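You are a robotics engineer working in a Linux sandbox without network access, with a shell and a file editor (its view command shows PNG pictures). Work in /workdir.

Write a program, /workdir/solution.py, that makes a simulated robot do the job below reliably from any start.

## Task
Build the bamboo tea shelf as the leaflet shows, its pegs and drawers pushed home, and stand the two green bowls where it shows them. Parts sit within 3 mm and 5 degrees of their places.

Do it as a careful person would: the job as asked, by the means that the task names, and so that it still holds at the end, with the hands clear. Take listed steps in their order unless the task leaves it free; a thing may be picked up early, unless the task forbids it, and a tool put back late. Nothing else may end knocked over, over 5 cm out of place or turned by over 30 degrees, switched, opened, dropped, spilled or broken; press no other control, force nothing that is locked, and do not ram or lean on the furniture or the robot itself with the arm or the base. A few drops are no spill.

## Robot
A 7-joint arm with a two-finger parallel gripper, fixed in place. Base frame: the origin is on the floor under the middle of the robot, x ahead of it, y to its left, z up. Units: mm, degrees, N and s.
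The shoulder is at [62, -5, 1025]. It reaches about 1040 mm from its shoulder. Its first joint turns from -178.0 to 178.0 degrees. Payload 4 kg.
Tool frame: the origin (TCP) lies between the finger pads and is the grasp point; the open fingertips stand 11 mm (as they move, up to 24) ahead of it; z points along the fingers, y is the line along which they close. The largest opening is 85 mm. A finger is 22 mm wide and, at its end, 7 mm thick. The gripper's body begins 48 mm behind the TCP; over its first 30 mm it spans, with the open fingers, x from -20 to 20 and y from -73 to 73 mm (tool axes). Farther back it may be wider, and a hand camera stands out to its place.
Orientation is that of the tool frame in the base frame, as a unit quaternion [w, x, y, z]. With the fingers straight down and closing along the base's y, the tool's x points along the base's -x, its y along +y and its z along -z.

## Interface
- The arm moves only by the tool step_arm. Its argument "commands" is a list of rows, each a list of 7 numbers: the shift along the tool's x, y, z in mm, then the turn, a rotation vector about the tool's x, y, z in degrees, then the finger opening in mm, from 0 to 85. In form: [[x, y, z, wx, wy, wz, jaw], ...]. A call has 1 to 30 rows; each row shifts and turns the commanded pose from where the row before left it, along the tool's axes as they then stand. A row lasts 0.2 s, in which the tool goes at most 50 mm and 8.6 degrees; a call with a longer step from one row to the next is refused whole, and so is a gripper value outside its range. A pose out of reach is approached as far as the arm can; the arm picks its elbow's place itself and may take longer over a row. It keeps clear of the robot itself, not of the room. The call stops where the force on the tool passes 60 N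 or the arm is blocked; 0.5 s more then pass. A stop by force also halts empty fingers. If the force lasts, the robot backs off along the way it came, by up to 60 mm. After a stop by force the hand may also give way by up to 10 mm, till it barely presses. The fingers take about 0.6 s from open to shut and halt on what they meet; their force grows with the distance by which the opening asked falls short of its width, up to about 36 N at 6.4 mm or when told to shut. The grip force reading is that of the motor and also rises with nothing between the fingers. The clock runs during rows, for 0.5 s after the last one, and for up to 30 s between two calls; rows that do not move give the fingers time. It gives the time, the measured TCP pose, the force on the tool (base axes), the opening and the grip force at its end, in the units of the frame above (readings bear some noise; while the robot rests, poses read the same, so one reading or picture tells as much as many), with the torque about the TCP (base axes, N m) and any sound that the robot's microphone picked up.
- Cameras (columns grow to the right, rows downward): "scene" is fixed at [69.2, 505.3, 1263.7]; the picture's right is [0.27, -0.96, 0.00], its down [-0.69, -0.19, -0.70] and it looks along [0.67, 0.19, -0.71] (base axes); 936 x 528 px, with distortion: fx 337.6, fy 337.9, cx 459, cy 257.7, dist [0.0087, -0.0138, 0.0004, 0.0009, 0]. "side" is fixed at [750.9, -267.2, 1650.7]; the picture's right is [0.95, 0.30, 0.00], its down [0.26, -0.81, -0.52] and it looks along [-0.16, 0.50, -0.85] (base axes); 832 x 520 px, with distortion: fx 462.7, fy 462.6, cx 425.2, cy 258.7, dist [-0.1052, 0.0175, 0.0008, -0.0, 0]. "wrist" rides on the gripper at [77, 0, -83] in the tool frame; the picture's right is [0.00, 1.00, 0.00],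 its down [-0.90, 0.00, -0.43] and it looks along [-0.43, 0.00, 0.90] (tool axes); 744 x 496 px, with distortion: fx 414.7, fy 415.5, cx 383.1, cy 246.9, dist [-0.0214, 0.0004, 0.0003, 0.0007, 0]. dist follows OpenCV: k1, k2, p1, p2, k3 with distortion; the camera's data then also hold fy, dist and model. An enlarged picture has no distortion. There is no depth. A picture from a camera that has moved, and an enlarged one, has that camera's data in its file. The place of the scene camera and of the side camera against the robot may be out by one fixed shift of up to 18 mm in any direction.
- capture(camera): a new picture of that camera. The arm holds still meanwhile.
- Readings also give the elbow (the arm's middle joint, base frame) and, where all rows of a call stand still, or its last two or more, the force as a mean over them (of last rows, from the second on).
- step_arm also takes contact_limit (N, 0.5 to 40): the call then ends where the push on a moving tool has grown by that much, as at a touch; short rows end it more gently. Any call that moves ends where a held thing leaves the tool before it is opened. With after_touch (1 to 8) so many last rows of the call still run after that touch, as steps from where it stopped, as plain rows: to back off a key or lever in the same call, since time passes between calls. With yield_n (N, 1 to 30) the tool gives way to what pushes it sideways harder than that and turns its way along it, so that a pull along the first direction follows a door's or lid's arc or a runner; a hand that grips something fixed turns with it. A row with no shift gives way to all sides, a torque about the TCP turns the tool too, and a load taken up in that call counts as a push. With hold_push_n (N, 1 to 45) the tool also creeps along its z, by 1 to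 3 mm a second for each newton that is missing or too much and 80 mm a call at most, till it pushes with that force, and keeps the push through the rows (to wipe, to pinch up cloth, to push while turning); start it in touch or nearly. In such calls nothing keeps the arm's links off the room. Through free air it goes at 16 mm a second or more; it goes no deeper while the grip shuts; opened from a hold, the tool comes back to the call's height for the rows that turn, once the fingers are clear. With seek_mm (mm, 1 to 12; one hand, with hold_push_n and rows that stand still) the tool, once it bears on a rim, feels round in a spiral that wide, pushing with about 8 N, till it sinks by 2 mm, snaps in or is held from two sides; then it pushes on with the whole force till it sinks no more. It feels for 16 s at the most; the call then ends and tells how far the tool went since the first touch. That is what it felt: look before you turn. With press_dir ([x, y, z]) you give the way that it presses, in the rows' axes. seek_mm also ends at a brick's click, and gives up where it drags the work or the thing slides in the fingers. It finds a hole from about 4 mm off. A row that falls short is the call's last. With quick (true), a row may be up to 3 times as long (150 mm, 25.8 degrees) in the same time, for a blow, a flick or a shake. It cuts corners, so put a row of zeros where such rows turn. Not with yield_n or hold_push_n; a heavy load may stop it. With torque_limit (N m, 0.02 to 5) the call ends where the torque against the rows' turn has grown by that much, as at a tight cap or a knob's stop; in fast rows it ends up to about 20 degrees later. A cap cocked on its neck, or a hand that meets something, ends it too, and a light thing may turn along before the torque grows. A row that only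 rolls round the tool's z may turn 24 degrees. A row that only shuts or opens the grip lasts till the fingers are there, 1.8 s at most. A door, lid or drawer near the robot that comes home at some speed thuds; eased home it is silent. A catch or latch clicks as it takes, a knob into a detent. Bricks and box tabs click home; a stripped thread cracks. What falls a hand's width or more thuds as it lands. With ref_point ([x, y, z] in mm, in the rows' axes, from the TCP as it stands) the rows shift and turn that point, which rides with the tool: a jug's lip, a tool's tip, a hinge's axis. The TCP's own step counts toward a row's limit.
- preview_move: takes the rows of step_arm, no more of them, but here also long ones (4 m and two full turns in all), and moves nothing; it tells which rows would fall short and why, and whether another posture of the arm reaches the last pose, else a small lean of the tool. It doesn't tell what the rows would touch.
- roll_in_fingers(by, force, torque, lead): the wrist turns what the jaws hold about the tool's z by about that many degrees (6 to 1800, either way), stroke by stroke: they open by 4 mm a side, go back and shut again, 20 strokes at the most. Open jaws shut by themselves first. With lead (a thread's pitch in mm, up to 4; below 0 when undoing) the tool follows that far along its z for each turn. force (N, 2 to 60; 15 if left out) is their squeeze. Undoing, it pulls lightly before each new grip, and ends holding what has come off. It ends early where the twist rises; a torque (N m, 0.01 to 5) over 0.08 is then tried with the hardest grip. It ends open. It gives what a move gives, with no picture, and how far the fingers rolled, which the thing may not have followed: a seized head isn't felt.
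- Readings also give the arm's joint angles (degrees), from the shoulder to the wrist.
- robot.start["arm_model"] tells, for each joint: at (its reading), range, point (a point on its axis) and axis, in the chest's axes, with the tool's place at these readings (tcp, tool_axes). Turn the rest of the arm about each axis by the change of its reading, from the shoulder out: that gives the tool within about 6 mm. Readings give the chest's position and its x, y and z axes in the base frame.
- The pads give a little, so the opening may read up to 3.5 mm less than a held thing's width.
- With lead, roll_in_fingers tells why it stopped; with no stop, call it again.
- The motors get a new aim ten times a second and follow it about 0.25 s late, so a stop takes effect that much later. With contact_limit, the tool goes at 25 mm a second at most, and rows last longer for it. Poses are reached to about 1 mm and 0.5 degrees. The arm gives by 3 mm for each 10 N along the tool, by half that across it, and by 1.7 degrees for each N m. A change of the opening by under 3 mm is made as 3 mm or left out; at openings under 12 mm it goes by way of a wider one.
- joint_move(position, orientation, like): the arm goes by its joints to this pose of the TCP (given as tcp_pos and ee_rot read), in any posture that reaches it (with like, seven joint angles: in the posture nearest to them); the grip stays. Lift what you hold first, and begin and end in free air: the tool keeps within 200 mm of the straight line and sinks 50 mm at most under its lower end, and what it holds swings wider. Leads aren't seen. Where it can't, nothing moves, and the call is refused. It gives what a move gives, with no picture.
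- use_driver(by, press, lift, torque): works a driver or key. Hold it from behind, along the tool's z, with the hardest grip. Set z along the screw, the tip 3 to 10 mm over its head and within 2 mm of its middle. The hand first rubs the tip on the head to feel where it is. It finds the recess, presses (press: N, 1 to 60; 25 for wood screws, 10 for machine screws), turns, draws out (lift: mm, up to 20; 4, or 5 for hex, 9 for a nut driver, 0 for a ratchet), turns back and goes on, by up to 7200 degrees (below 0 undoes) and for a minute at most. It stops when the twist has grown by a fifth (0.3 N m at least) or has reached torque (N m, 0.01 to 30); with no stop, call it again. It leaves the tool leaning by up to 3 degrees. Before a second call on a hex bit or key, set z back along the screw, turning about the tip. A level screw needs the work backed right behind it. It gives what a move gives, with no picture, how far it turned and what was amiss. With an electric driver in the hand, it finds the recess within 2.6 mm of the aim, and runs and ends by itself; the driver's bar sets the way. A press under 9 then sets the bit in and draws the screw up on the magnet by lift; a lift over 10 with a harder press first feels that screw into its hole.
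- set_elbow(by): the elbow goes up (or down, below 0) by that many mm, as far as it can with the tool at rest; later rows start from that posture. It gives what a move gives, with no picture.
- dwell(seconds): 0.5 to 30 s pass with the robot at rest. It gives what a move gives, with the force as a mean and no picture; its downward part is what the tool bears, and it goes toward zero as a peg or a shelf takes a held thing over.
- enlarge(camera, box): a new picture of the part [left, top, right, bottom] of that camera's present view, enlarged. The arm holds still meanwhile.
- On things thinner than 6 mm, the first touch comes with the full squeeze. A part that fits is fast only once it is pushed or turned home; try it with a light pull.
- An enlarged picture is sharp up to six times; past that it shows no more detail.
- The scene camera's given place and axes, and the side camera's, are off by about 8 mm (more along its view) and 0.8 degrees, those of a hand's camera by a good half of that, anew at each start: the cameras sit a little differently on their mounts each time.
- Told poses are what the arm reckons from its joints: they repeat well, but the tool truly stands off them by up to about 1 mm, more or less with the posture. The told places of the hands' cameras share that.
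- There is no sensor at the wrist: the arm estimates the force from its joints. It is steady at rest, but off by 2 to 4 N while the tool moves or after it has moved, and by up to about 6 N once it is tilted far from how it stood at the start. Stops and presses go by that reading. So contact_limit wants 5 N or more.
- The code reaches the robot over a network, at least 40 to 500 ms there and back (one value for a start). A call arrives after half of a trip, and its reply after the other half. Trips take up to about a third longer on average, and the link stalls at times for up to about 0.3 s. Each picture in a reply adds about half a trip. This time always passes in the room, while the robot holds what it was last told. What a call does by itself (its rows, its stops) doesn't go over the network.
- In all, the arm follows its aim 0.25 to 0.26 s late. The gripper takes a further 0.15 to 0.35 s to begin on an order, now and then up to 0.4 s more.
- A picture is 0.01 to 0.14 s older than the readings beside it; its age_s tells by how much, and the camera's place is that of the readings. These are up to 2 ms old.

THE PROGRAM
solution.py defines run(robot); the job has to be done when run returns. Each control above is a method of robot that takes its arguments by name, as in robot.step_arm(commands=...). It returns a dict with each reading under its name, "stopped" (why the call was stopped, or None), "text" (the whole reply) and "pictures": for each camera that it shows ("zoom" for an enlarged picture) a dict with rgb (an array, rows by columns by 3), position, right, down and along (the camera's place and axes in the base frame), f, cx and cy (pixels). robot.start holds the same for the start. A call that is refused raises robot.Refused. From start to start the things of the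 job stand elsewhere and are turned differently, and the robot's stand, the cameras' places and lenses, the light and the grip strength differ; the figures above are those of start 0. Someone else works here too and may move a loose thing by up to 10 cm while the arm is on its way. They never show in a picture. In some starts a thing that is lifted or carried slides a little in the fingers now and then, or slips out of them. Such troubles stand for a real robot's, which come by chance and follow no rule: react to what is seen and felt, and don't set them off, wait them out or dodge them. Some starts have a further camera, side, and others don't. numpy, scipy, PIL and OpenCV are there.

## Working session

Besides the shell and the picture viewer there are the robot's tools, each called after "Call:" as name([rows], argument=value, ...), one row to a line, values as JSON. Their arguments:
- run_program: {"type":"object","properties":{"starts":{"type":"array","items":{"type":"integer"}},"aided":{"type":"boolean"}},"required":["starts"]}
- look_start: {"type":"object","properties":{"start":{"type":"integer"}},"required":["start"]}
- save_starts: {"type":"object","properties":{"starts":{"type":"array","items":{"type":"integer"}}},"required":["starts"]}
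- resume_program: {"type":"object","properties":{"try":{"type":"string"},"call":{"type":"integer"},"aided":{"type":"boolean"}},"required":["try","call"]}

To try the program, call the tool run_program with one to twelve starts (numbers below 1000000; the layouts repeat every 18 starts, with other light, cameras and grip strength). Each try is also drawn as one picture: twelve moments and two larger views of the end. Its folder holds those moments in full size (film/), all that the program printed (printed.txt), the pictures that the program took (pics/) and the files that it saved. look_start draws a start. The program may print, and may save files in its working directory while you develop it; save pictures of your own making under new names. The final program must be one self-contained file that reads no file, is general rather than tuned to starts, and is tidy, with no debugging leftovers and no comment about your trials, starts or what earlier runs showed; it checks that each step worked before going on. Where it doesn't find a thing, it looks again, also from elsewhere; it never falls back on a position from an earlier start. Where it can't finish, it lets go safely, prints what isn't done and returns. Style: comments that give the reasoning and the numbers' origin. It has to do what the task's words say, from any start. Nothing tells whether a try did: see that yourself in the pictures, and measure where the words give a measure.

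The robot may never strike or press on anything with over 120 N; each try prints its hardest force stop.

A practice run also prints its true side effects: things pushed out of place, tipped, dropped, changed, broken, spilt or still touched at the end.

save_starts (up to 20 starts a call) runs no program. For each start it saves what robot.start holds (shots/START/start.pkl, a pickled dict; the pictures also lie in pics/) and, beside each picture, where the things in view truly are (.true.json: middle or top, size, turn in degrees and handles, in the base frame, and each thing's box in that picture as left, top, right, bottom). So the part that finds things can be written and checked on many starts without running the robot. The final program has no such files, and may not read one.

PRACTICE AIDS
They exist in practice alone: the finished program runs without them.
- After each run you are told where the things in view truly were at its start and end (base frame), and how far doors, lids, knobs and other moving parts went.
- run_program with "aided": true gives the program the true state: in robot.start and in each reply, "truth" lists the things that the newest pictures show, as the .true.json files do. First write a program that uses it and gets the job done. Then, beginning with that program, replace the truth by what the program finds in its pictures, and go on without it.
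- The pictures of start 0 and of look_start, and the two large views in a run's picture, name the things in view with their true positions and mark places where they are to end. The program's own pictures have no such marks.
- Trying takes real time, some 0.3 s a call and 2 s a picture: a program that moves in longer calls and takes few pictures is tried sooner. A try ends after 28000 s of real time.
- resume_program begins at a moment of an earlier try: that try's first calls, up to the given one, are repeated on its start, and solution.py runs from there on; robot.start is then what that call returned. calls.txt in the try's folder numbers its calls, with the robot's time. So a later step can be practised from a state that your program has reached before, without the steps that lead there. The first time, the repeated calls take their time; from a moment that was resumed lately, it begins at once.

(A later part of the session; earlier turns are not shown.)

```bash
cd /workdir && cat src/20_kit.py
```

```text
# ------------------------------------------------------------------ the kit
# Sizes are measured on the parts; places are taken from the leaflet's drawings.
# Each part's frame is the shelf's as it is built: x to the right seen from the
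# front, y to the back, z up, with the origin on the face that the part rests on.

BAMBOO, WALNUT, GREEN, BRASS, GREY = range(5)

SLOT_W, SLOT_L = 11.0, 31.0
LOW_X = (-115.0, 0.0, 115.0)      # the short uprights along the plinth
TALL_X = (-90.0, 30.0)            # the tall uprights along the long board
ROW_Y = 10.0                      # the row of slots, behind the plinth's middle
SHEET = turn(EX, 60.5)            # the leaflet's sheet, which leans back on its stand


def tenon(z_root, z_end):
    """A 30 x 10 mm tenon, its two narrow sides chamfered at the end."""
    z_bevel = z_end - np.sign(z_end - z_root) * 1.5
    return prism([(-15, z_root), (15, z_root), (15, z_bevel), (13.5, z_end), (-13.5, z_end), (-15, z_bevel)], 0, -5, 5)


def coloured(colour, pieces):
    return [(colour, piece) for piece in pieces]


def knob(radius_a, y_a, radius_b, y_b):
    return np.vstack([ring(r, y, 1, (0, 22.5), 16) for r, y in ((radius_a, y_a), (radius_b, y_b))])


SHAPES = {
    "plinth": Shape(coloured(WALNUT, slotted(-138, 138, -45, 45, 0, 20, LOW_X, ROW_Y, SLOT_W, SLOT_L)
                             + [box(-138, 138, 39, 45, 20, 30)]), 3.0),
    "short upright": Shape(coloured(BAMBOO, [box(-5, 5, -28, 28, 0, 44), tenon(0, -9), tenon(44, 53)])),
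    "tall upright": Shape(coloured(BAMBOO, [
        box(-5, 5, -28, 28, 0, 70), tenon(0, -9), box(-5, 5, -15, 15, 70, 79.5),
        box(-5, 5, -15, -4.7, 79.5, 89.3), box(-5, 5, 4.7, 15, 79.5, 89.3), tenon(89.3, 100)])),
    "long board": Shape(coloured(BAMBOO, slotted(-130, 130, -28, 28, 0, 10, sorted(LOW_X + TALL_X), 0, SLOT_W, SLOT_L)), 3.0),
    "short board": Shape(coloured(BAMBOO, slotted(-88, 88, -28, 28, 0, 10, (-60, 60), 0, SLOT_W, SLOT_L)), 3.0),
    "peg": Shape(coloured(WALNUT, [
        box(-15, 0, -8, 8, 0, 17),
        prism([(0, -4), (26, -4), (32, -2.5), (32, 2.5), (26, 4), (0, 4)], 2, 0, 8)]), 1.0),
    "drawer": Shape([(WALNUT, box(-51.5, 51.5, -28, -23, 3, 43))] + coloured(BAMBOO, [
        box(-51.5, 51.5, -28, 28, 0, 3), box(-51.5, 51.5, 24.5, 28, 3, 42),
        box(-51.5, -48, -23, 24.5, 3, 42), box(48, 51.5, -23, 24.5, 3, 42)]) + coloured(BRASS, [
        knob(4, -28, 4, -33), knob(4, -33, 7, -36), knob(7, -36, 7, -45)])),
    "bowl": Shape(coloured(GREEN, [np.vstack([ring(15.5, 0), ring(15.5, 4)]), np.vstack([ring(15.5, 4), ring(25, 32)])]),
                  circles=[ring(22.5, 32, sides=48)]),
    # The two grey boards that the parts come on; each has its origin on the table under its middle.
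    "rack": Shape(coloured(GREY, [box(-130, 130, -145, 145, 0, 8), box(-111, 111, -19, 39, 8, 18)]), 4.0),
    "mat": Shape(coloured(GREY, [box(-135, 135, -145, 145, 0, 8)]), 4.0),
    # The leaflet with its stand, the origin in the middle of its lower edge. It is found by its largest
    # drawing, the shelf from above.
    "leaflet": Shape(coloured(GREY, [prism([(0, 0), (151, 267), (195, 267), (195, 0)], 0, -212, 212)]), 0),
    "drawing": Shape([(colour, apply(SHEET, piece)) for colour, piece in (
        (WALNUT, box(8, 191, 18, 78, -0.6, 0)), (BAMBOO, box(13.5, 185.5, 36, 73.5, 0, 0.6)),
        (GREEN, box(70, 90, 45, 65, 0, 0.3)))], 3.0, [apply(SHEET, ring(16.5, 0.7, centre=(x, 55))) for x in (79.5, 158)]),
}
FIXTURES = ("rack", "mat", "leaflet")

# How many of each there are, the large ones first: what they cover need not be searched again.
LOOSE = {"long board": 1, "short board": 1, "tall upright": 2, "drawer": 2, "short upright": 3, "bowl": 2, "peg": 2}

SAME = np.eye(4)


def flipped(height):
    return shift(z=height) @ turn(EX, 180)


# The turns after which a part looks and fits the same.
TWINS = {
    "short upright": [a @ b for a in (SAME, turn(EZ, 180)) for b in (SAME, flipped(44))],
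    "tall upright": [SAME, turn(EZ, 180)],
    "long board": [SAME, flipped(10)],
    "short board": [a @ b for a in (SAME, turn(EZ, 180)) for b in (SAME, flipped(10))],
    "bowl": [turn(EZ, a) for a in range(0, 360, 15)],
}

# The ways in which a part can lie: first as it is built, then as it may come to rest after a fall.
RESTS = {
    "short upright": [SAME, turn(EY, 90)],
    "tall upright": [SAME, turn(EY, 90)],
    "peg": [SAME, turn(EX, 90), turn(EX, -90), turn(EX, 180), turn(EY, -90)],
    "drawer": [SAME, turn(EX, -90), turn(EX, 180), turn(EY, 90), turn(EY, -90)],
    "bowl": [SAME, turn(EX, 180), turn(EX, 71)],
}

# Of these, the ways in which it stands firmly enough to be set down.
STAGE_RESTS = {**RESTS, "short upright": [turn(EY, 90)], "tall upright": [turn(EY, 90)]}

# Where a part can be set down to be taken anew: the parts of the grey boards that are flat.
SPOTS = {"rack": [(x, y) for x in (-65, 0, 65) for y in (-84, 92)], "mat": [(75, y) for y in (-80, 0, 80)]}


class Step:
    """A part's place in the shelf's axes and its way into it.

    way: the direction in which it goes home, in its own axes.
    engage: how far from home it first meets the parts of the kinds `base`.
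    short: how far from home the fingers let go of it; it is pushed from there.
    """

    def __init__(self, kind, place, base, engage, way=-EZ, short=0.0):
        self.kind, self.place, self.base = kind, place, base
        self.engage, self.way, self.short = engage, way, short
        self.level = way[2] == 0
        # A part that slides in is held just above the surface that it will rest on: brushing that does less
        # harm than meeting the edge above.
        self.lift = shift(z=0.4 * self.level)
        self.hover = self.out(engage + (6 if self.level else 13))
        self.approach = [raised(self.hover, 30), self.hover, self.out(short)]

    def out(self, by):
        """The part's pose that far short of home, in the axes that it has at home."""
        return self.lift @ shift(*(-by * self.way))


# The leaflet's steps 2 to 8; in step 1 the plinth stays where it lies.
STEPS = (
    [Step("short upright", shift(x, ROW_Y, 20), ["plinth"], 9) for x in LOW_X]
    + [Step("long board", shift(0, ROW_Y, 64), ["short upright"], 9)]
    + [Step("tall upright", shift(x, ROW_Y, 74), ["long board"], 9) for x in TALL_X]
    + [Step("short board", shift(-30, ROW_Y, 144), ["tall upright"], 30)]
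    + [Step("peg", shift(x, ROW_Y, 154) @ turn(EZ, yaw), ["tall upright", "short board"], 32, EX, 2)
       for x, yaw in ((-95, 0), (35, 180))]
    + [Step("drawer", shift(x, ROW_Y, 20), ["short upright", "long board"], 56, EY, 40) for x in (-57.5, 57.5)]
    + [Step("bowl", shift(x, ROW_Y, z), ["plinth"], 0) for x, z in ((88, 74), (-30, 154))])


# ------------------------------------------------------------------ the hand

CAMERA_IN_TOOL = pose(np.array([[0, 1, 0], [-0.903, 0, -0.429], [-0.429, 0, 0.903]]).T, (77, 0, -83.3))


def tip_reach(gap):
    """How far the fingertips stand ahead of the TCP: 11 mm open, 24 mm nearly shut,
    on the arc of the fingers' 57 mm links."""
    return np.sqrt(57.15 ** 2 - (gap / 2 - 5.4) ** 2) - 33.0


def finger_pieces(gap):
    g, tip = gap / 2, tip_reach(gap)
    one = [box(-11, 11, g, g + 7, tip - 38, tip),
           prism([(g + 7, tip - 3), (g + 12, tip - 7), (g + 17, tip - 34), (g + 30, tip - 46), (g + 30, tip - 58),
                  (g + 1, tip - 52), (g + 1, tip - 38)], 0, -11, 11),
           prism([(g + 2, tip - 46), (g + 8, tip - 39), (g + 32, tip - 49), (g + 34, tip - 60),
                  (42 + 0.7 * g, -100), (8, -100)], 0, -20, 20)]
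    return one + [piece * (1, -1, 1) for piece in one]


def finger_shape(gap):
    return Shape(coloured(GREY, finger_pieces(gap)), 0)


def skin(pieces, spacing):
    """Points about `spacing` apart all over the surfaces of convex pieces."""
    points = []
    for piece in pieces:
        for a, b, c in piece[ConvexHull(piece).simplices]:
            n = int(max(np.linalg.norm(b - a), np.linalg.norm(c - a), np.linalg.norm(c - b)) / spacing) + 1
            i, j = np.nonzero(np.add.outer(np.arange(n + 1), np.arange(n + 1)) <= n)
            points.append(a + np.outer(i / n, b - a) + np.outer(j / n, c - a))
    points = np.vstack(points)
    return points[np.unique(np.round(points / (0.7 * spacing)), axis=0, return_index=True)[1]]


# The gripper's body, the wrist behind it, and the hand camera on its bracket.
HAND_BODY = skin([box(-20, 20, -40, 40, -80, -48), np.vstack([ring(40, -78, sides=12), ring(50, -310, sides=12)]),
                  box(45, 110, -25, 25, -125, -68), box(30, 90, -48, 48, -205, -135)], 10)


@functools.lru_cache(None)
def hand_points(gap):
    """Points on the whole hand with the fingers that far open, in the tool's axes."""
    pieces = finger_pieces(gap)
    return np.vstack([skin(pieces[0::3], 3.5), skin(pieces[1::3], 5), skin(pieces[2::3], 9), HAND_BODY])



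# Where the pads may bear on a part: the point between them, the axis along which they close, the width
# there, how far the fingertips may reach past the point (the best first), and a cost against other pinches.
PINCHES = {
    "short upright": [((0, 0, 32), EY, 56, (12, 3, -2, -6), 0)],
    "tall upright": [((0, 0, 58), EY, 56, (12, 3, -2, -6), 0)],
    "long board": [((x, 0, 5), EY, 56, (9, 4) if x else (4, 1), abs(x) / 25) for x in (0, -20, 20, -40, 40)],
    "short board": [((x, 0, 5), EY, 56, (8, 4), abs(x) / 25) for x in (0, -20, 20, -40, 40)],
    "peg": [((-12, 0, 8.5), EY, 16, (6.5, 3.5, 0), 0), ((-7.5, 0, 8.5), EY, 16, (5, 2, -2), 0.5),
            ((-7.5, 0, 8.5), EZ, 17, (5, 2, -2), 0.5)],
    "drawer": [((0, -42, 22.5), EX, 14, (9, 6), 0.5)]
    + [((x, -25.5, 34), EY, 5, (10, 5), 0) for x in (-28, 28)]
    + [((x, -9, 34), EX, 3.5, (10, 5), 0.2) for x in (-49.75, 49.75)]
    + [((x, 0, 28), EY, 56, (12, 4), 0.2) for x in (-22, 22)],
    "bowl": [((0, 0, 30), EY, 49.5, (12, 8), 0)],
}


class Grip:
    """A pose of the tool in a part's axes, with the part's width between the pads."""

    def __init__(self, kind, tool, width, opening, cost):
        self.kind, self.tool, self.width, self.opening, self.cost = kind, tool, width, opening, cost
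        self.round = kind == "bowl" or (kind, width) == ("drawer", 14)

    def fits(self):
        """Whether only the pads touch the part, and the open hand gets on and off it."""
        def room(way, gap):
            return SHAPES[self.kind].gap(apply(backed(self.tool, way), hand_points(round(gap)))).min()
        return room(0, self.width + 3) > 0.5 and all(room(way, self.opening) > 1.5 for way in (0, 12, 25))


@functools.lru_cache(None)
def grips(kind):
    """Every pinch from every side, ten degrees apart, with the camera one way round or the other."""
    found = []
    for point, axis, width, depths, cost in PINCHES[kind]:
        for angle, y, (rank, depth) in itertools.product(range(0, 360, 10), (axis, -axis), enumerate(depths)):
            z = apply(turn(axis, angle), np.roll(axis, 1))
            tool = pose(np.c_[np.cross(y, z), y, z], point + z * (depth - tip_reach(width)))
            # The fingers open by 17 mm more than the width; by 9 mm where there is no room for that.
            found += [Grip(kind, tool, width, width + extra, cost + 0.5 * rank + (extra < 10)) for extra in (17, 9)]
    return found
```

```bash
cd /workdir && cat src/50_arm.py
```

```text
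# ------------------------------------------------------------------ the arm

class Trouble(Exception):
    """A step did not work out; the caller looks again and retries, or gives up."""


class Kinematics:
    """The arm's geometry, as the robot tells it, to judge what is in reach and in which posture."""

    def __init__(self, start):
        model = start["arm_model"]
        chest = pose(np.array(start["chest axes"]).T, start["chest position"])
        self.rest = np.array(model["at"])
        self.limits = np.array(model["range"])
        self.points = apply(chest, model["point"])
        self.axes = unit(np.array(model["axis"]) @ chest[:3, :3].T)
        self.tool = chest @ pose(Rotation.from_matrix(np.array(model["tool_axes"]).T).as_matrix(), model["tcp"])
        self.shoulder = self.points[1]
        self.hand = np.linalg.norm(self.tool[:3, 3] - self.points[5])
        bent = np.zeros((2, 7))
        bent[:, 3] = self.limits[3, ::-1]
        self.folded, self.stretched = np.linalg.norm(self.forward(bent)[1][:, 5] - self.shoulder, axis=1)

    def forward(self, joints):
        """Tool poses, and the joints' points and axes, for rows of joint angles."""
        joints = np.atleast_2d(joints)
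        T = np.tile(np.eye(4), (len(joints), 1, 1))
        points, axes = [], []
        for point, axis, angle in zip(self.points, self.axes, np.radians(joints - self.rest).T):
            points.append(T[:, :3, :3] @ point + T[:, :3, 3])
            axes.append(T[:, :3, :3] @ axis)
            K = np.cross(np.eye(3), axis)
            link = np.tile(np.eye(4), (len(joints), 1, 1))
            link[:, :3, :3] += np.sin(angle)[:, None, None] * K + (1 - np.cos(angle))[:, None, None] * (K @ K)
            link[:, :3, 3] = point - link[:, :3, :3] @ point
            T = T @ link
        return T @ self.tool, np.stack(points, 1), np.stack(axes, 1)

    def _descend(self, q, goals, rounds):
        """Damped least squares; the spare joint holds the elbow up and the joints off their ends."""
        low, high = self.limits.T
        for _ in range(rounds):
            T, points, axes = self.forward(q)
            twist = Rotation.from_matrix(goals[:, :3, :3] @ T[:, :3, :3].transpose(0, 2, 1)).as_rotvec()
            miss = np.c_[(goals[:, :3, 3] - T[:, :3, 3]) / 300, twist]
            J = np.concatenate([np.cross(axes, T[:, None, :3, 3] - points) / 300, axes], 2).transpose(0, 2, 1)
            room = np.minimum(q - low, high - q)
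            wish = np.radians(0.3 * np.clip(22 - room, 0, None) * np.sign(low + high - 2 * q))
            wish[:, 2] -= 0.03 * np.radians(q[:, 2])
            rest = miss - np.einsum("nij,nj->ni", J, wish)
            gain = np.linalg.solve(J @ J.transpose(0, 2, 1) + 0.002 * np.eye(6), rest[..., None])[..., 0]
            step = np.degrees(wish + np.einsum("nij,ni->nj", J, gain))
            step *= 20 / np.maximum(np.abs(step).max(1, keepdims=True), 20)
            q = np.clip(q + step, low, high)
        return q, np.linalg.norm(miss, axis=1) < 0.012

    def strain(self, q, reached):
        """0 for an easy posture, more near a joint's end or with the elbow low, infinite if unfit."""
        low, high = self.limits.T
        room = np.minimum(q - low, high - q)
        room[:, 3] = np.minimum(q[:, 3] - low[3] - 8, 2 * (high[3] - q[:, 3]))
        elbow = self.forward(q)[1][:, 3, 2] - self.shoulder[2]
        cost = np.sum((np.clip(25 - room, 0, None) / 15) ** 2, 1) + (q[:, 2] / 60) ** 2 + np.clip(150 - elbow, 0, None) / 200
        # The mast stands behind the shoulder, so the upper arm must not lean far back.
        cost += (np.clip(-q[:, 1], 0, None) / 8) ** 2
        sound = reached & (room.min(1) > 2) & (elbow > 10) & (np.abs(q[:, 2]) < 85) & (q[:, 1] > -14)
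        return np.where(sound, cost, np.inf)

    def guess(self, tools):
        """A quick stand-in for the strain of many tool poses, from where they put the wrist."""
        wrist = tools[:, :3, 3] - self.hand * tools[:, :3, 2] - self.shoulder
        span = np.linalg.norm(wrist, axis=1)
        room = np.minimum(span - self.folded, self.stretched - span)
        # The last joint ends where the camera is on the robot's side of the hand.
        inward = np.abs(wrap(heading(tools[:, :3, 0].T) - heading(-wrist.T)))
        cost = (np.clip(70 - room, 0, None) / 45) ** 2 + (np.clip(40 - inward, 0, None) / 35) ** 2
        return np.where(room > 15, cost, np.inf)

    def solve(self, goals):
        """The easiest posture for each tool pose, and its strain."""
        goals = np.asarray(goals).reshape(-1, 4, 4)
        azimuth = heading((goals[:, :3, 3] - 300 * goals[:, :3, 2] - self.shoulder).T)
        roll = wrap(heading(goals[:, :3, 0].T) - azimuth)
        seeds = []
        for swivel, wrist, extra in ((0, 55, 0), (0, -20, 0), (40, 55, 0), (-40, 55, 0), (0, 55, 360)):
            seed = np.tile([0.0, 35, swivel, 90, 0, wrist, 0], (len(goals), 1))
            seed[:, 0], seed[:, 6] = azimuth + 0.5 * swivel, np.clip(roll - extra * np.sign(roll), -170, 170)
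            seeds.append(seed)
        q, reached = self._descend(np.vstack(seeds), np.tile(goals, (len(seeds), 1, 1)), 40)
        cost = self.strain(q, reached).reshape(len(seeds), -1)
        best, each = cost.argmin(0), np.arange(len(goals))
        return q.reshape(len(seeds), -1, 7)[best, each], cost[best, each]

    def follow(self, q, goals):
        """The postures that grow out of q for nearby tool poses, and their strain."""
        q, reached = self._descend(np.array(q, float).reshape(-1, 7), np.asarray(goals).reshape(-1, 4, 4), 20)
        return q, self.strain(q, reached)


class Arm:
    """Moves and readings. The rows of step_arm count from the commanded pose, so that is kept here."""

    def __init__(self, robot):
        self.robot, self.kinematics, self.lens = robot, Kinematics(robot.start), Lens()
        self._read(robot.start)
        self.aim, self.trust, self.jaw = self.tool.copy(), 1, 85.0

    def _read(self, reply):
        w, x, y, z = reply["ee_rot"]
        self.tool = pose(Rotation.from_quat([x, y, z, w]).as_matrix(), reply["tcp_pos"])
        self.force = np.array(reply["contact_force"])
        self.gap, self.joints = reply["finger_gap"], np.array(reply["joint angles"])
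        self.stopped, self.text = reply["stopped"], reply["text"]

    def _rows(self, path, step, twist):
        rows, here = [], self.aim
        for goal in path:
            way, spin = goal[:3, 3] - here[:3, 3], rotvec(inv(here) @ goal)
            n = int(max(1, np.ceil(np.linalg.norm(way) / step), np.ceil(np.linalg.norm(spin) / twist)))
            for _ in range(n):
                row = np.r_[here[:3, :3].T @ way / n, spin / n]
                rows.append([float(v) for v in row] + [float(self.jaw)])
                here = here @ small_pose(row)
        return rows

    def move(self, *path, step=30.0, twist=7.0, rest=0, **options):
        """Go straight through the poses. True if it got there, False after a touch or a stop."""
        rows = self._rows(path, step, twist) + [[0.0] * 6 + [float(self.jaw)]] * rest
        for first in range(0, len(rows), 30):
            line = [self.aim]
            for row in rows[first:first + 30]:
                line.append(line[-1] @ small_pose(np.array(row[:6])))
            self._read(self.robot.step_arm(commands=rows[first:first + 30], **options))
            if self.stopped:
                self._after_stop(line)
                return False
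            self.aim = line[-1]
            # A pose is reached to 1 mm and 0.5 degrees, and the arm gives 3 mm for 10 N; more is a shortfall.
            off, askew = distance(self.aim, self.tool)
            load = np.linalg.norm(self.force)
            if off > 2.5 + 0.35 * load or askew > 1.5 + 0.15 * load:
                self.aim, self.trust = self.tool.copy(), 1
                return False
        return True

    def _after_stop(self, line):
        """After a touch the command lies on the rows' line where the tool got to; else at the tool."""
        here, self.aim, nearest = self.tool[:3, 3], self.tool.copy(), 3.0
        for a, b in zip(line, line[1:]) if "row's line" in self.stopped else ():
            way = b[:3, 3] - a[:3, 3]
            at = a[:3, 3] + way * np.clip((here - a[:3, 3]) @ way / max(way @ way, 1e-9), 0, 1)
            if np.linalg.norm(at - here) < nearest:
                self.aim, nearest = pose(a[:3, :3], at), np.linalg.norm(at - here)
        if nearest == 3.0:
            self.trust = 1

    def glide(self, *path, **options):
        """A move through free air, which has to arrive."""
        if not self.move(*path, **options):
            raise Trouble("the arm did not get where it should: " + (self.stopped or "out of reach"))
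        # The tool scatters about its command, so the mean of the misses tells where the command is.
        self.trust = min(self.trust + 1, 8)
        self.aim = self.aim @ small_pose(difference(self.aim, self.tool) / self.trust)

    def fingers(self, opening):
        self.jaw = float(np.clip(opening, 0, 85))
        self._read(self.robot.step_arm(commands=[[0.0] * 6 + [self.jaw]]))

    def reaches(self, *path):
        """Whether the robot itself expects to get through the poses from where it stands."""
        rows = self._rows(path, 1000, 90)
        return "fall short" not in self.robot.preview_move(commands=rows[:30])["text"]

    def swing(self, goal, joints):
        """Go by the joints to a pose, in the given posture."""
        x, y, z, w = (float(v) for v in Rotation.from_matrix(goal[:3, :3]).as_quat())
        try:
            self._read(self.robot.joint_move(position=[float(v) for v in goal[:3, 3]], orientation=[w, x, y, z],
                                             like=[float(v) for v in joints]))
        except self.robot.Refused as refusal:
            raise Trouble(f"the arm found no way: {refusal}") from None
        arrived = not self.stopped and distance(goal, self.tool)[0] < 4
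        self.aim, self.trust = (goal if arrived else self.tool).copy(), 1
        if not arrived:
            raise Trouble("the arm did not get where it should: " + (self.stopped or "out of reach"))

    def look(self, box=None):
        """A picture from the hand, or an enlarged part of it."""
        if box is None:
            picture = self.robot.capture(camera="wrist")["pictures"]["wrist"]
        else:
            picture = self.robot.enlarge(camera="wrist", box=[int(v) for v in box])["pictures"]["zoom"]
        view = View(picture, self.lens, gap=self.gap)
        # The camera's axes are told to more places than the tool's, so the tool is reckoned from them.
        view.tool = view.told @ inv(CAMERA_IN_TOOL)
        return view

    def close_up(self, view, shape, T):
        """The picture itself for a large part; for a peg, its surroundings three times enlarged."""
        if shape.radius > 30:
            return view
        half = np.array([view.width, view.height]) / 6
        middle = np.clip(view.project(apply(T, shape.middle)), half, 5 * half - 1)
        return self.look(np.r_[middle - half, middle + half])
```

```bash
cd /workdir && cat src/60_job.py
```

```text
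# ------------------------------------------------------------------ the bench

DOWN = np.diag([-1.0, 1, -1, 1])   # fingers down, closing along y, the camera on the -x side


class Thing:
    def __init__(self, kind, T):
        self.kind, self.pose, self.shape = kind, T, SHAPES[kind]
        self.place = None      # its place in the shelf's axes, once it is built in
        self.lost = False      # it is not where `pose` says

    @property
    def middle(self):
        return apply(self.pose, self.shape.middle)


@functools.lru_cache(None)
def part_points(kind):
    return skin(SHAPES[kind].pieces, 5)


class Bench:
    """What is on the table, and the moves and looks that every step needs."""

    def __init__(self, robot):
        self.arm = Arm(robot)
        self.things, self.table = [], None
        self.held, self.grip, self.in_hand = None, None, None
        self.failed = []       # poses of the tool at which something went wrong

    def others(self, *leave_out):
        """What may hide a thing from the camera."""
        return [(t.shape, t.pose, -0.2 if t.place is not None or t.kind in FIXTURES else 1.0) for t in self.things
                if t not in leave_out and t is not self.held and not t.lost]

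    def clearance(self, points, leave_out=(), most=30.0):
        """The least distance, up to `most`, between points and the table or the things on it."""
        least = most if self.table is None else min(most, points[:, 2].min() - self.table)
        lo, hi = points.min(0), points.max(0)
        for thing in self.things:
            middle = thing.middle
            if least < 0 or thing in leave_out or thing is self.held or thing.lost or (
                    np.linalg.norm(middle - middle.clip(lo, hi)) > thing.shape.radius + least):
                continue
            local = apply(inv(thing.pose), points)
            local = local[((local > thing.shape.lo - least) & (local < thing.shape.hi + least)).all(1)]
            if len(local):
                least = min(least, thing.shape.gap(local).min())
        return least

    def room(self, tool, gap, *leave_out):
        """The clearance of the hand at a pose, with the fingers that far open."""
        return self.clearance(apply(tool, hand_points(int(round(gap)))), leave_out)

    def awkward(self, tools):
        """A quick cost of tool poses: their lean, their reach, and whether one like them has failed before."""
        leaning = np.degrees(np.arccos(np.clip(-tools[:, 2, 2], -1, 1)))
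        cost = np.where(leaning < 66, (leaning / 40) ** 2 + self.arm.kinematics.guess(tools), np.inf)
        for T in self.failed:
            cost += 1.5 * (np.linalg.norm(tools[:, :3, 3] - T[:3, 3], axis=1) < 40) * (
                np.einsum("nij,ij->n", tools[:, :3, :3], T[:3, :3]) > 2.9)
        return cost

    def tight(self, tool, stations, *leave_out):
        """What little room and a strained posture add to that, at a pose and the (pose, opening) round it."""
        kinematics, room = self.arm.kinematics, 4.0
        for T, gap in stations:
            room = min(room, self.room(T, gap, *leave_out))
            if room < 0.7:
                return np.inf
        joints, strain = kinematics.solve([tool])
        if np.isfinite(strain[0]):
            strain = kinematics.follow([joints[0]] * len(stations), [T for T, _ in stations])[1]
        return max(0, strain.max() - kinematics.guess(tool[None])[0]) + (4 - room) / 6

    def _route(self, goal, joints):
        """The lowest way to a pose that clears everything: up, round as the joints would go, down."""
        arm, kinematics = self.arm, self.arm.kinematics
        load = hand_points(int(round(arm.gap)))
        if self.held:
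            load = np.vstack([load, apply(self.in_hand, part_points(self.held.kind))])
        start = arm.aim
        far = distance(start, goal)[0] > 140
        margin = 25.0 if far else min(25.0, *(self.clearance(apply(T, load)) - 2 for T in (start, goal)))
        for level in min(start[2, 3], goal[2, 3]) + np.r_[-500, 0:400:20]:
            ends = [raised(T, max(0, level - T[2, 3])) for T in (start, goal)]
            q = kinematics.follow([arm.joints, joints], ends)[0]
            count = int(np.clip(np.abs(q[1] - q[0]).max() / 5, 2, 22))
            way = list(kinematics.forward(np.linspace(q[0], q[1], count + 1))[0][1:-1]) if far or count > 6 else []
            points = [apply(T, load) for T in blend([ends[0]] + way + [ends[1]], 20)]
            # A loose thing may have been moved since it was seen; those are up to 55 mm high.
            low = far and self.table is not None and min(p[:, 2].min() for p in points) < self.table + 70
            if not low and all(self.clearance(p) >= margin for p in points):
                return [ends[0]] + way + [ends[1], goal], q[1]
        raise Trouble("no free way for the hand")

    def travel(self, goal, then=()):
        """Go through free air to a pose, in a posture that also reaches the poses `then`."""
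        arm, kinematics = self.arm, self.arm.kinematics
        joints, strain = kinematics.solve([goal])
        if not np.isfinite(strain[0]):
            raise Trouble("a pose is out of reach")
        path, over = self._route(goal, joints[0])
        if arm.reaches(*path, *then):
            return arm.glide(*path, step=40, twist=8, rest=1)
        # Going by the joints, the tool may stray and sink by 50 mm, so that is done higher up.
        level = max(path[0][2, 3], path[-2][2, 3]) + 70
        arm.move(raised(arm.aim, level - arm.aim[2, 3]), step=40)
        top = raised(goal, level - goal[2, 3])
        arm.swing(top, kinematics.follow(over, top)[0][0])
        if not arm.reaches(goal, *then):
            raise Trouble("a pose is out of reach")
        arm.glide(goal, step=40, rest=1)

    def open_to(self, tool):
        """Whether the hand, with what it holds, can stand at a pose to take a picture."""
        if self.held and self.clearance(apply(tool @ self.in_hand, part_points(self.held.kind))) < 15:
            return False
        return self.room(tool, self.arm.gap) > 15 and self.arm.kinematics.solve([tool])[1][0] < 3

    def looks(self, tools, count):
        """Pictures from the first `count` of some tool poses that the hand can get to."""
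        views = []
        for tool in tools:
            if len(views) < count and self.open_to(tool):
                self.travel(tool)
                views.append(self.arm.look())
        return views


# ------------------------------------------------------------------ choosing a grip

Plan = collections.namedtuple("Plan", "cost grip start goal")
FROM_ABOVE = [shift(z=40), SAME]


class Planner:
    """Finds grips that work at both ends of a part's way, if need be by way of places to set it down."""

    def __init__(self, bench, thing):
        self.bench, self.thing, self.kinematics = bench, thing, bench.arm.kinematics

    def _rough(self, poses, approach):
        """A lower bound of the cost of each grip at each pose of the part."""
        tools = np.array([g.tool for g in grips(self.thing.kind)])
        tools = ((approach[-1] @ np.array(poses))[None] @ tools[:, None]).reshape(-1, 4, 4)
        cost = self.bench.awkward(tools)
        # A part that slides in sideways wants the camera ahead of the fingers, where it sees the opening.
        way = unit(approach[-1][:2, 3] - approach[-2][:2, 3])
        if np.linalg.norm(approach[-1][:2, 3] - approach[-2][:2, 3]) > 1:
            cost += 1.5 * (1 - unit(tools[:, :2, 0]) @ way)
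        return cost.reshape(-1, len(poses))

    def _exact(self, grip, end, approach):
        """What tight room and a strained posture add, with the part coming to `end` by the shifts `approach`."""
        tools = [a @ end @ grip.tool for a in approach]
        stations = [(t, grip.width) for t in tools] + [(backed(tools[-1], way), grip.opening) for way in (0, 30, 80)]
        return self.bench.tight(tools[-1], stations, self.thing)

    def _direct(self, starts, goals, approach):
        """Plans from each of the starts to one of the goals, the easiest first; few are worked out in full."""
        options = grips(self.thing.kind)
        ends = [(poses, self._rough(poses, way), way, set()) for poses, way in ((starts, FROM_ABOVE), (goals, approach))]
        own = np.array([g.cost for g in options], float)
        for _ in range(1500):
            total = own + ends[0][1].min(1) + ends[1][1].min(1)
            g = total.argmin()
            if total[g] > 10:
                return
            if not options[g].fits:
                own[g] = np.inf
                continue
            best = [cost[g].argmin() for _, cost, _, _ in ends]
            for (poses, cost, way, done), i in sorted(zip(ends, best), key=lambda end: len(end[0][0])):
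                if (g, i) not in done:
                    done.add((g, i))
                    # The bonus ends the search once a plan is nearly as good as any can be.
                    cost[g, i] += self._exact(options[g], poses[i], way) - 0.15
                    break
            else:
                yield Plan(total[g], options[g], starts[best[0]], goals[best[1]])
                ends[0][1][:, best[0]] = np.inf

    def _twins(self, T):
        return [T @ twin for twin in TWINS.get(self.thing.kind, [SAME])]

    def _stages(self, rest):
        """The poses in which the part could be set down, lying that way, clear of other things."""
        bench, shape, poses = self.bench, self.thing.shape, []
        lying = rest @ shift(*-shape.middle)
        lying = raised(lying, -apply(lying, shape.corners)[:, 2].min())
        for mat in bench.things:
            for (x, y), yaw in itertools.product(SPOTS.get(mat.kind, ()), range(0, 360, 30)):
                T = mat.pose @ shift(x, y, 8) @ turn(EZ, yaw) @ lying
                if bench.clearance(apply(raised(T, 13), part_points(self.thing.kind)), (self.thing, mat)) > 20:
                    poses.append(T)
        return poses

    def _via(self, goals, approach, stops):
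        if not stops:
            return next(self._direct(self._twins(self.thing.pose), goals, approach), None)
        for rest in STAGE_RESTS.get(self.thing.kind, [SAME]):
            stages = self._stages(rest)
            for last in itertools.islice(self._direct(stages, goals, approach), 6) if stages else ():
                first = self._via(self._twins(last.start), FROM_ABOVE, stops - 1)
                if first:
                    return first._replace(cost=first.cost + last.cost + 1)

    def plan(self, goal, approach):
        """The next leg of the part's way, and whether it is the last."""
        goals, approach = self._twins(goal), [goal @ a @ inv(goal) for a in approach]
        direct = self._via(goals, approach, 0)
        # A grip that costs more than this is so awkward that two easy ones may be better.
        staged = None if direct and direct.cost < 3 else self._via(goals, approach, 1)
        if direct and not (staged and staged.cost < direct.cost):
            return direct, True
        return staged or self._via(goals, approach, 2), False
```

```bash
cd /workdir && cat src/70_survey.py
```

```text
# ------------------------------------------------------------------ finding the things

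def from_above(x, y, z, azimuth=None):
    """The tool's pose with the camera at a point, looking straight down, the fingers on the robot's side."""
    facing = turn(EZ, (heading((x, y)) if azimuth is None else azimuth) - 90) @ turn(EX, 180)
    return shift(x, y, z) @ facing @ inv(CAMERA_IN_TOOL)


def overviews(stations):
    """From this height a picture takes in 800 mm of the table, and the hand passes over the leaflet."""
    return [from_above(*apply(turn(EZ, azimuth), (radius, 0, 1190))) for azimuth, radius in stations]


def aimed(frame, point, yaw, tilt, way):
    """The tool turned and tilted against a frame, with a point `way` ahead of the fingers and in clear view."""
    return shift(*apply(frame, point)) @ turn(EZ, heading(frame[:3, 1]) + yaw) @ turn(EY, tilt) @ DOWN @ shift(44, 0, -way)


def misfit(thing, T):
    """How far a part is from a pose: the shift of its middle and the turn, for the nearest of its twins."""
    return min(((np.linalg.norm(thing.middle - apply(T, thing.shape.middle)), distance(thing.pose @ twin, T)[1])
                for twin in TWINS.get(thing.kind, [SAME])), key=lambda pair: pair[1])


class Scout(Bench):
    """Finds the things and keeps track of them."""

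    def survey(self):
        lens = self.arm.lens
        views = self._find_plinth()
        views += self.sweep()
        lens.balance(views)
        self._fit_plinth(best_views(views, self.plinth.middle, 6), 15)
        self.table = self.plinth.pose[2, 3]
        self._find_leaflet(views)
        # Close pictures of the plinth with the hand turned four ways tell how the camera sits on the hand.
        # The hand is kept 45 mm higher meanwhile, since the parts round it are not known yet.
        self.table += 45
        close = self.looks([aimed(self.plinth.pose, (0, 0, 20), yaw, tilt, 155) for yaw, tilt in (
            (90, 0), (180, 25), (270, 0), (180, -5), (90, 30), (270, 25), (135, 10), (225, 10))], 5)
        if self._fit_plinth(close, 10) < 0.6:
            raise Trouble("the plinth is not where it seemed to be")
        self.table = self.plinth.pose[2, 3]
        self._find_leaflet(views)
        for kind, count in LOOSE.items():
            for _ in range(count):
                self.things.append(Thing(kind, SAME))
                self.things[-1].lost = True
        self.search(views[-8:], *self._whole_table(), upright=True)
        if any(t.lost for t in self.things):
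            self.search_table()
        self._find_mats(views)

    def sweep(self, extra=0):
        """Pictures of the table up to 70 degrees to both sides of the plinth, near and far."""
        middle = heading(self.plinth.middle)
        stations = ((15, 540), (45, 540), (40, 710), (13, 710), (-13, 710), (-40, 710), (-45, 540), (-15, 540))
        return self.looks(overviews([(middle + a * (1 + extra), r - 120 * extra) for a, r in stations]), 8)

    def _whole_table(self):
        middle = self.plinth.middle[:2]
        return np.r_[np.maximum(middle - 620, (-150, -1000)), self.table], np.r_[np.minimum(middle + 620, 1050), self.table + 18]

    def _fit_plinth(self, views, reach):
        self.plinth.pose, share, _ = fit(self.plinth.shape, self.plinth.pose, views, [10, 10, 10, 0.1, 0.1, 3],
                                         self.others(self.plinth), reach, self.arm.lens)
        return share

    def _find_plinth(self):
        """Look further and further to the sides until the plinth shows; neither the table's height nor the
        camera's mounting is known yet, so both are fitted along with each guess."""
        lens, shape, views = self.arm.lens, SHAPES["plinth"], []
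        for azimuths in ((-40, -15, 15, 40), (65, 28, 0, -28, -65), (-90, -115, 90, 115)):
            views += self.looks(overviews([(a, 540) for a in azimuths]), 5)
            lens.balance(views)
            fits = []
            for T in guesses("plinth", [SAME], views, [], (-300, -850, 600), (950, 850, 900), 12)[:6]:
                for turned in (T, T @ turn(EZ, 180)):
                    near = best_views(views, T[:3, 3], 4)
                    found, share, count = fit(shape, turned, near, [20, 20, 20, 0.1, 0.1, 5], [], 25, lens)
                    fits.append((share * count / (count + 40), found, lens.fix))
                    lens.fix = SAME
            score, T, fix = max(fits, key=lambda f: f[0], default=(0, None, None))
            if score > 0.5:
                self.plinth, lens.fix = Thing("plinth", T), fix
                self.plinth.place = SAME
                self.things = [self.plinth]
                return views
        raise Trouble("the plinth was not found")

    def _find_leaflet(self, views):
        self.things = [self.plinth]
        lo, hi = self._whole_table()
        T, share = find("drawing", [SAME], views, self.others(), lo + (0, 0, 10), hi + (0, 0, 5), 5.0)
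        if share > 0.45:
            self.things.append(Thing("leaflet", T))

    def _find_mats(self, views):
        """The grey boards have no colour to find them by, but each is square with the parts packed on it."""
        for kind, part, places in (("rack", "tall upright", [shift(x, 10) for x in (-92, -46)]),
                                   ("mat", "long board", [shift(-92, 0) @ turn(EZ, 90)])):
            fits = []
            for thing, place, yaw in itertools.product(self.things, places, (0, 180)):
                if thing.kind == part and not thing.lost:
                    T = shift(*thing.middle[:2], self.table) @ turn(EZ, heading(thing.pose[:3, 0]) + yaw) @ inv(place)
                    fits.append(fit(SHAPES[kind], T, best_views(views, T[:3, 3], 4), [8, 8, 0.1, 0.1, 0.1, 3], self.others(), 8))
            T, share, _ = max(fits, key=lambda f: f[1], default=(None, 0, 0))
            if share > 0.45:
                self.things.append(Thing(kind, T))

    def search(self, views, lo, hi, upright=False):
        """Look for the lost parts in a box of space, by their colours and edges."""
        for thing in self.things:
            if thing.lost:
                rests = [SAME] if upright else RESTS.get(thing.kind, [SAME])
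                T, share = find(thing.kind, rests, views, self.others(), lo, hi)
                if share > 0.5:
                    thing.pose, thing.lost = T, False

    def search_table(self):
        for extra in (0, 0.5):
            views = self.sweep(extra)
            self.check_loose(views, self.plinth.middle, 2000)
            self.search(views, *self._whole_table())
            if not any(t.lost for t in self.things):
                return

    def search_round(self, point):
        """Find lost parts near a point: a moved thing goes 100 mm at most, a dropped one rolls about as far."""
        x, y = point[:2] * min(1, 720 / np.linalg.norm(point[:2]))
        spots = [apply(turn(EZ, heading(point) + a), (75, 0, 0)) + (x, y, 0) for a in (45, 135, 225, 315, 0, 90, 180, 270)]
        views = self.looks([from_above(a, b, self.table + height) for height in (340, 440) for a, b, _ in spots], 4)
        self.check_loose(views, point, 250)
        lo, hi = np.r_[point[:2] - 190, self.table], np.r_[point[:2] + 190, self.table + 25]
        self.search(views, lo, hi)
        self.search(views, lo + (0, 0, 25), hi + (0, 0, 150))
        if any(t.lost for t in self.things):
            self.search_table()

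    def refit(self, thing, views, reach=6.0):
        """Fit a loose part anew. False if the pictures should show it there and do not."""
        T, share, count = fit(thing.shape, thing.pose, views, [5, 5, 3] + [200 / thing.shape.radius] * 3, self.others(thing), reach)
        if share >= 0.5 and count >= 20:
            thing.pose = T
        return share >= 0.5 or count < 20

    def check_loose(self, views, point, radius):
        for thing in self.things:
            if thing.kind in LOOSE and thing.place is None and not thing.lost and thing is not self.held and (
                    np.linalg.norm((thing.middle - point)[:2]) < radius):
                thing.lost = not self.refit(thing, best_views(views, thing.middle, 4))

    def built(self):
        return [t for t in self.things if t.place is not None]

    def fit_built(self, parts, start, views, spread, reach):
        """Fit built parts as one body; gives the shelf's pose as they have it, and the share of edges seen."""
        others = self.others(*parts)
        if self.held:
            others += [(self.held.shape, view.tool @ self.in_hand, 1.0) for view in views]
        T, share, count = fit(Shape.union([(t.shape, t.place) for t in parts]), start, views, spread, others, reach)
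        return (T, share) if count >= 20 else (start, 1.0)

    def move_shelf(self, T):
        change = T @ inv(self.plinth.pose)
        for thing in self.built():
            thing.pose = change @ thing.pose

    def fit_shelf(self, views, reach):
        frame = [t for t in self.built() if t.kind not in ("peg", "drawer", "bowl")]
        T, share = self.fit_built(frame, self.plinth.pose, views, [reach, reach, 0.5, 0.05, 0.05, reach / 3], reach)
        if share < 0.45:
            raise Trouble("the shelf does not show where it stood")
        self.move_shelf(shift(*T[:3, 3]) @ turn(EZ, heading(T[:3, 0])))
```

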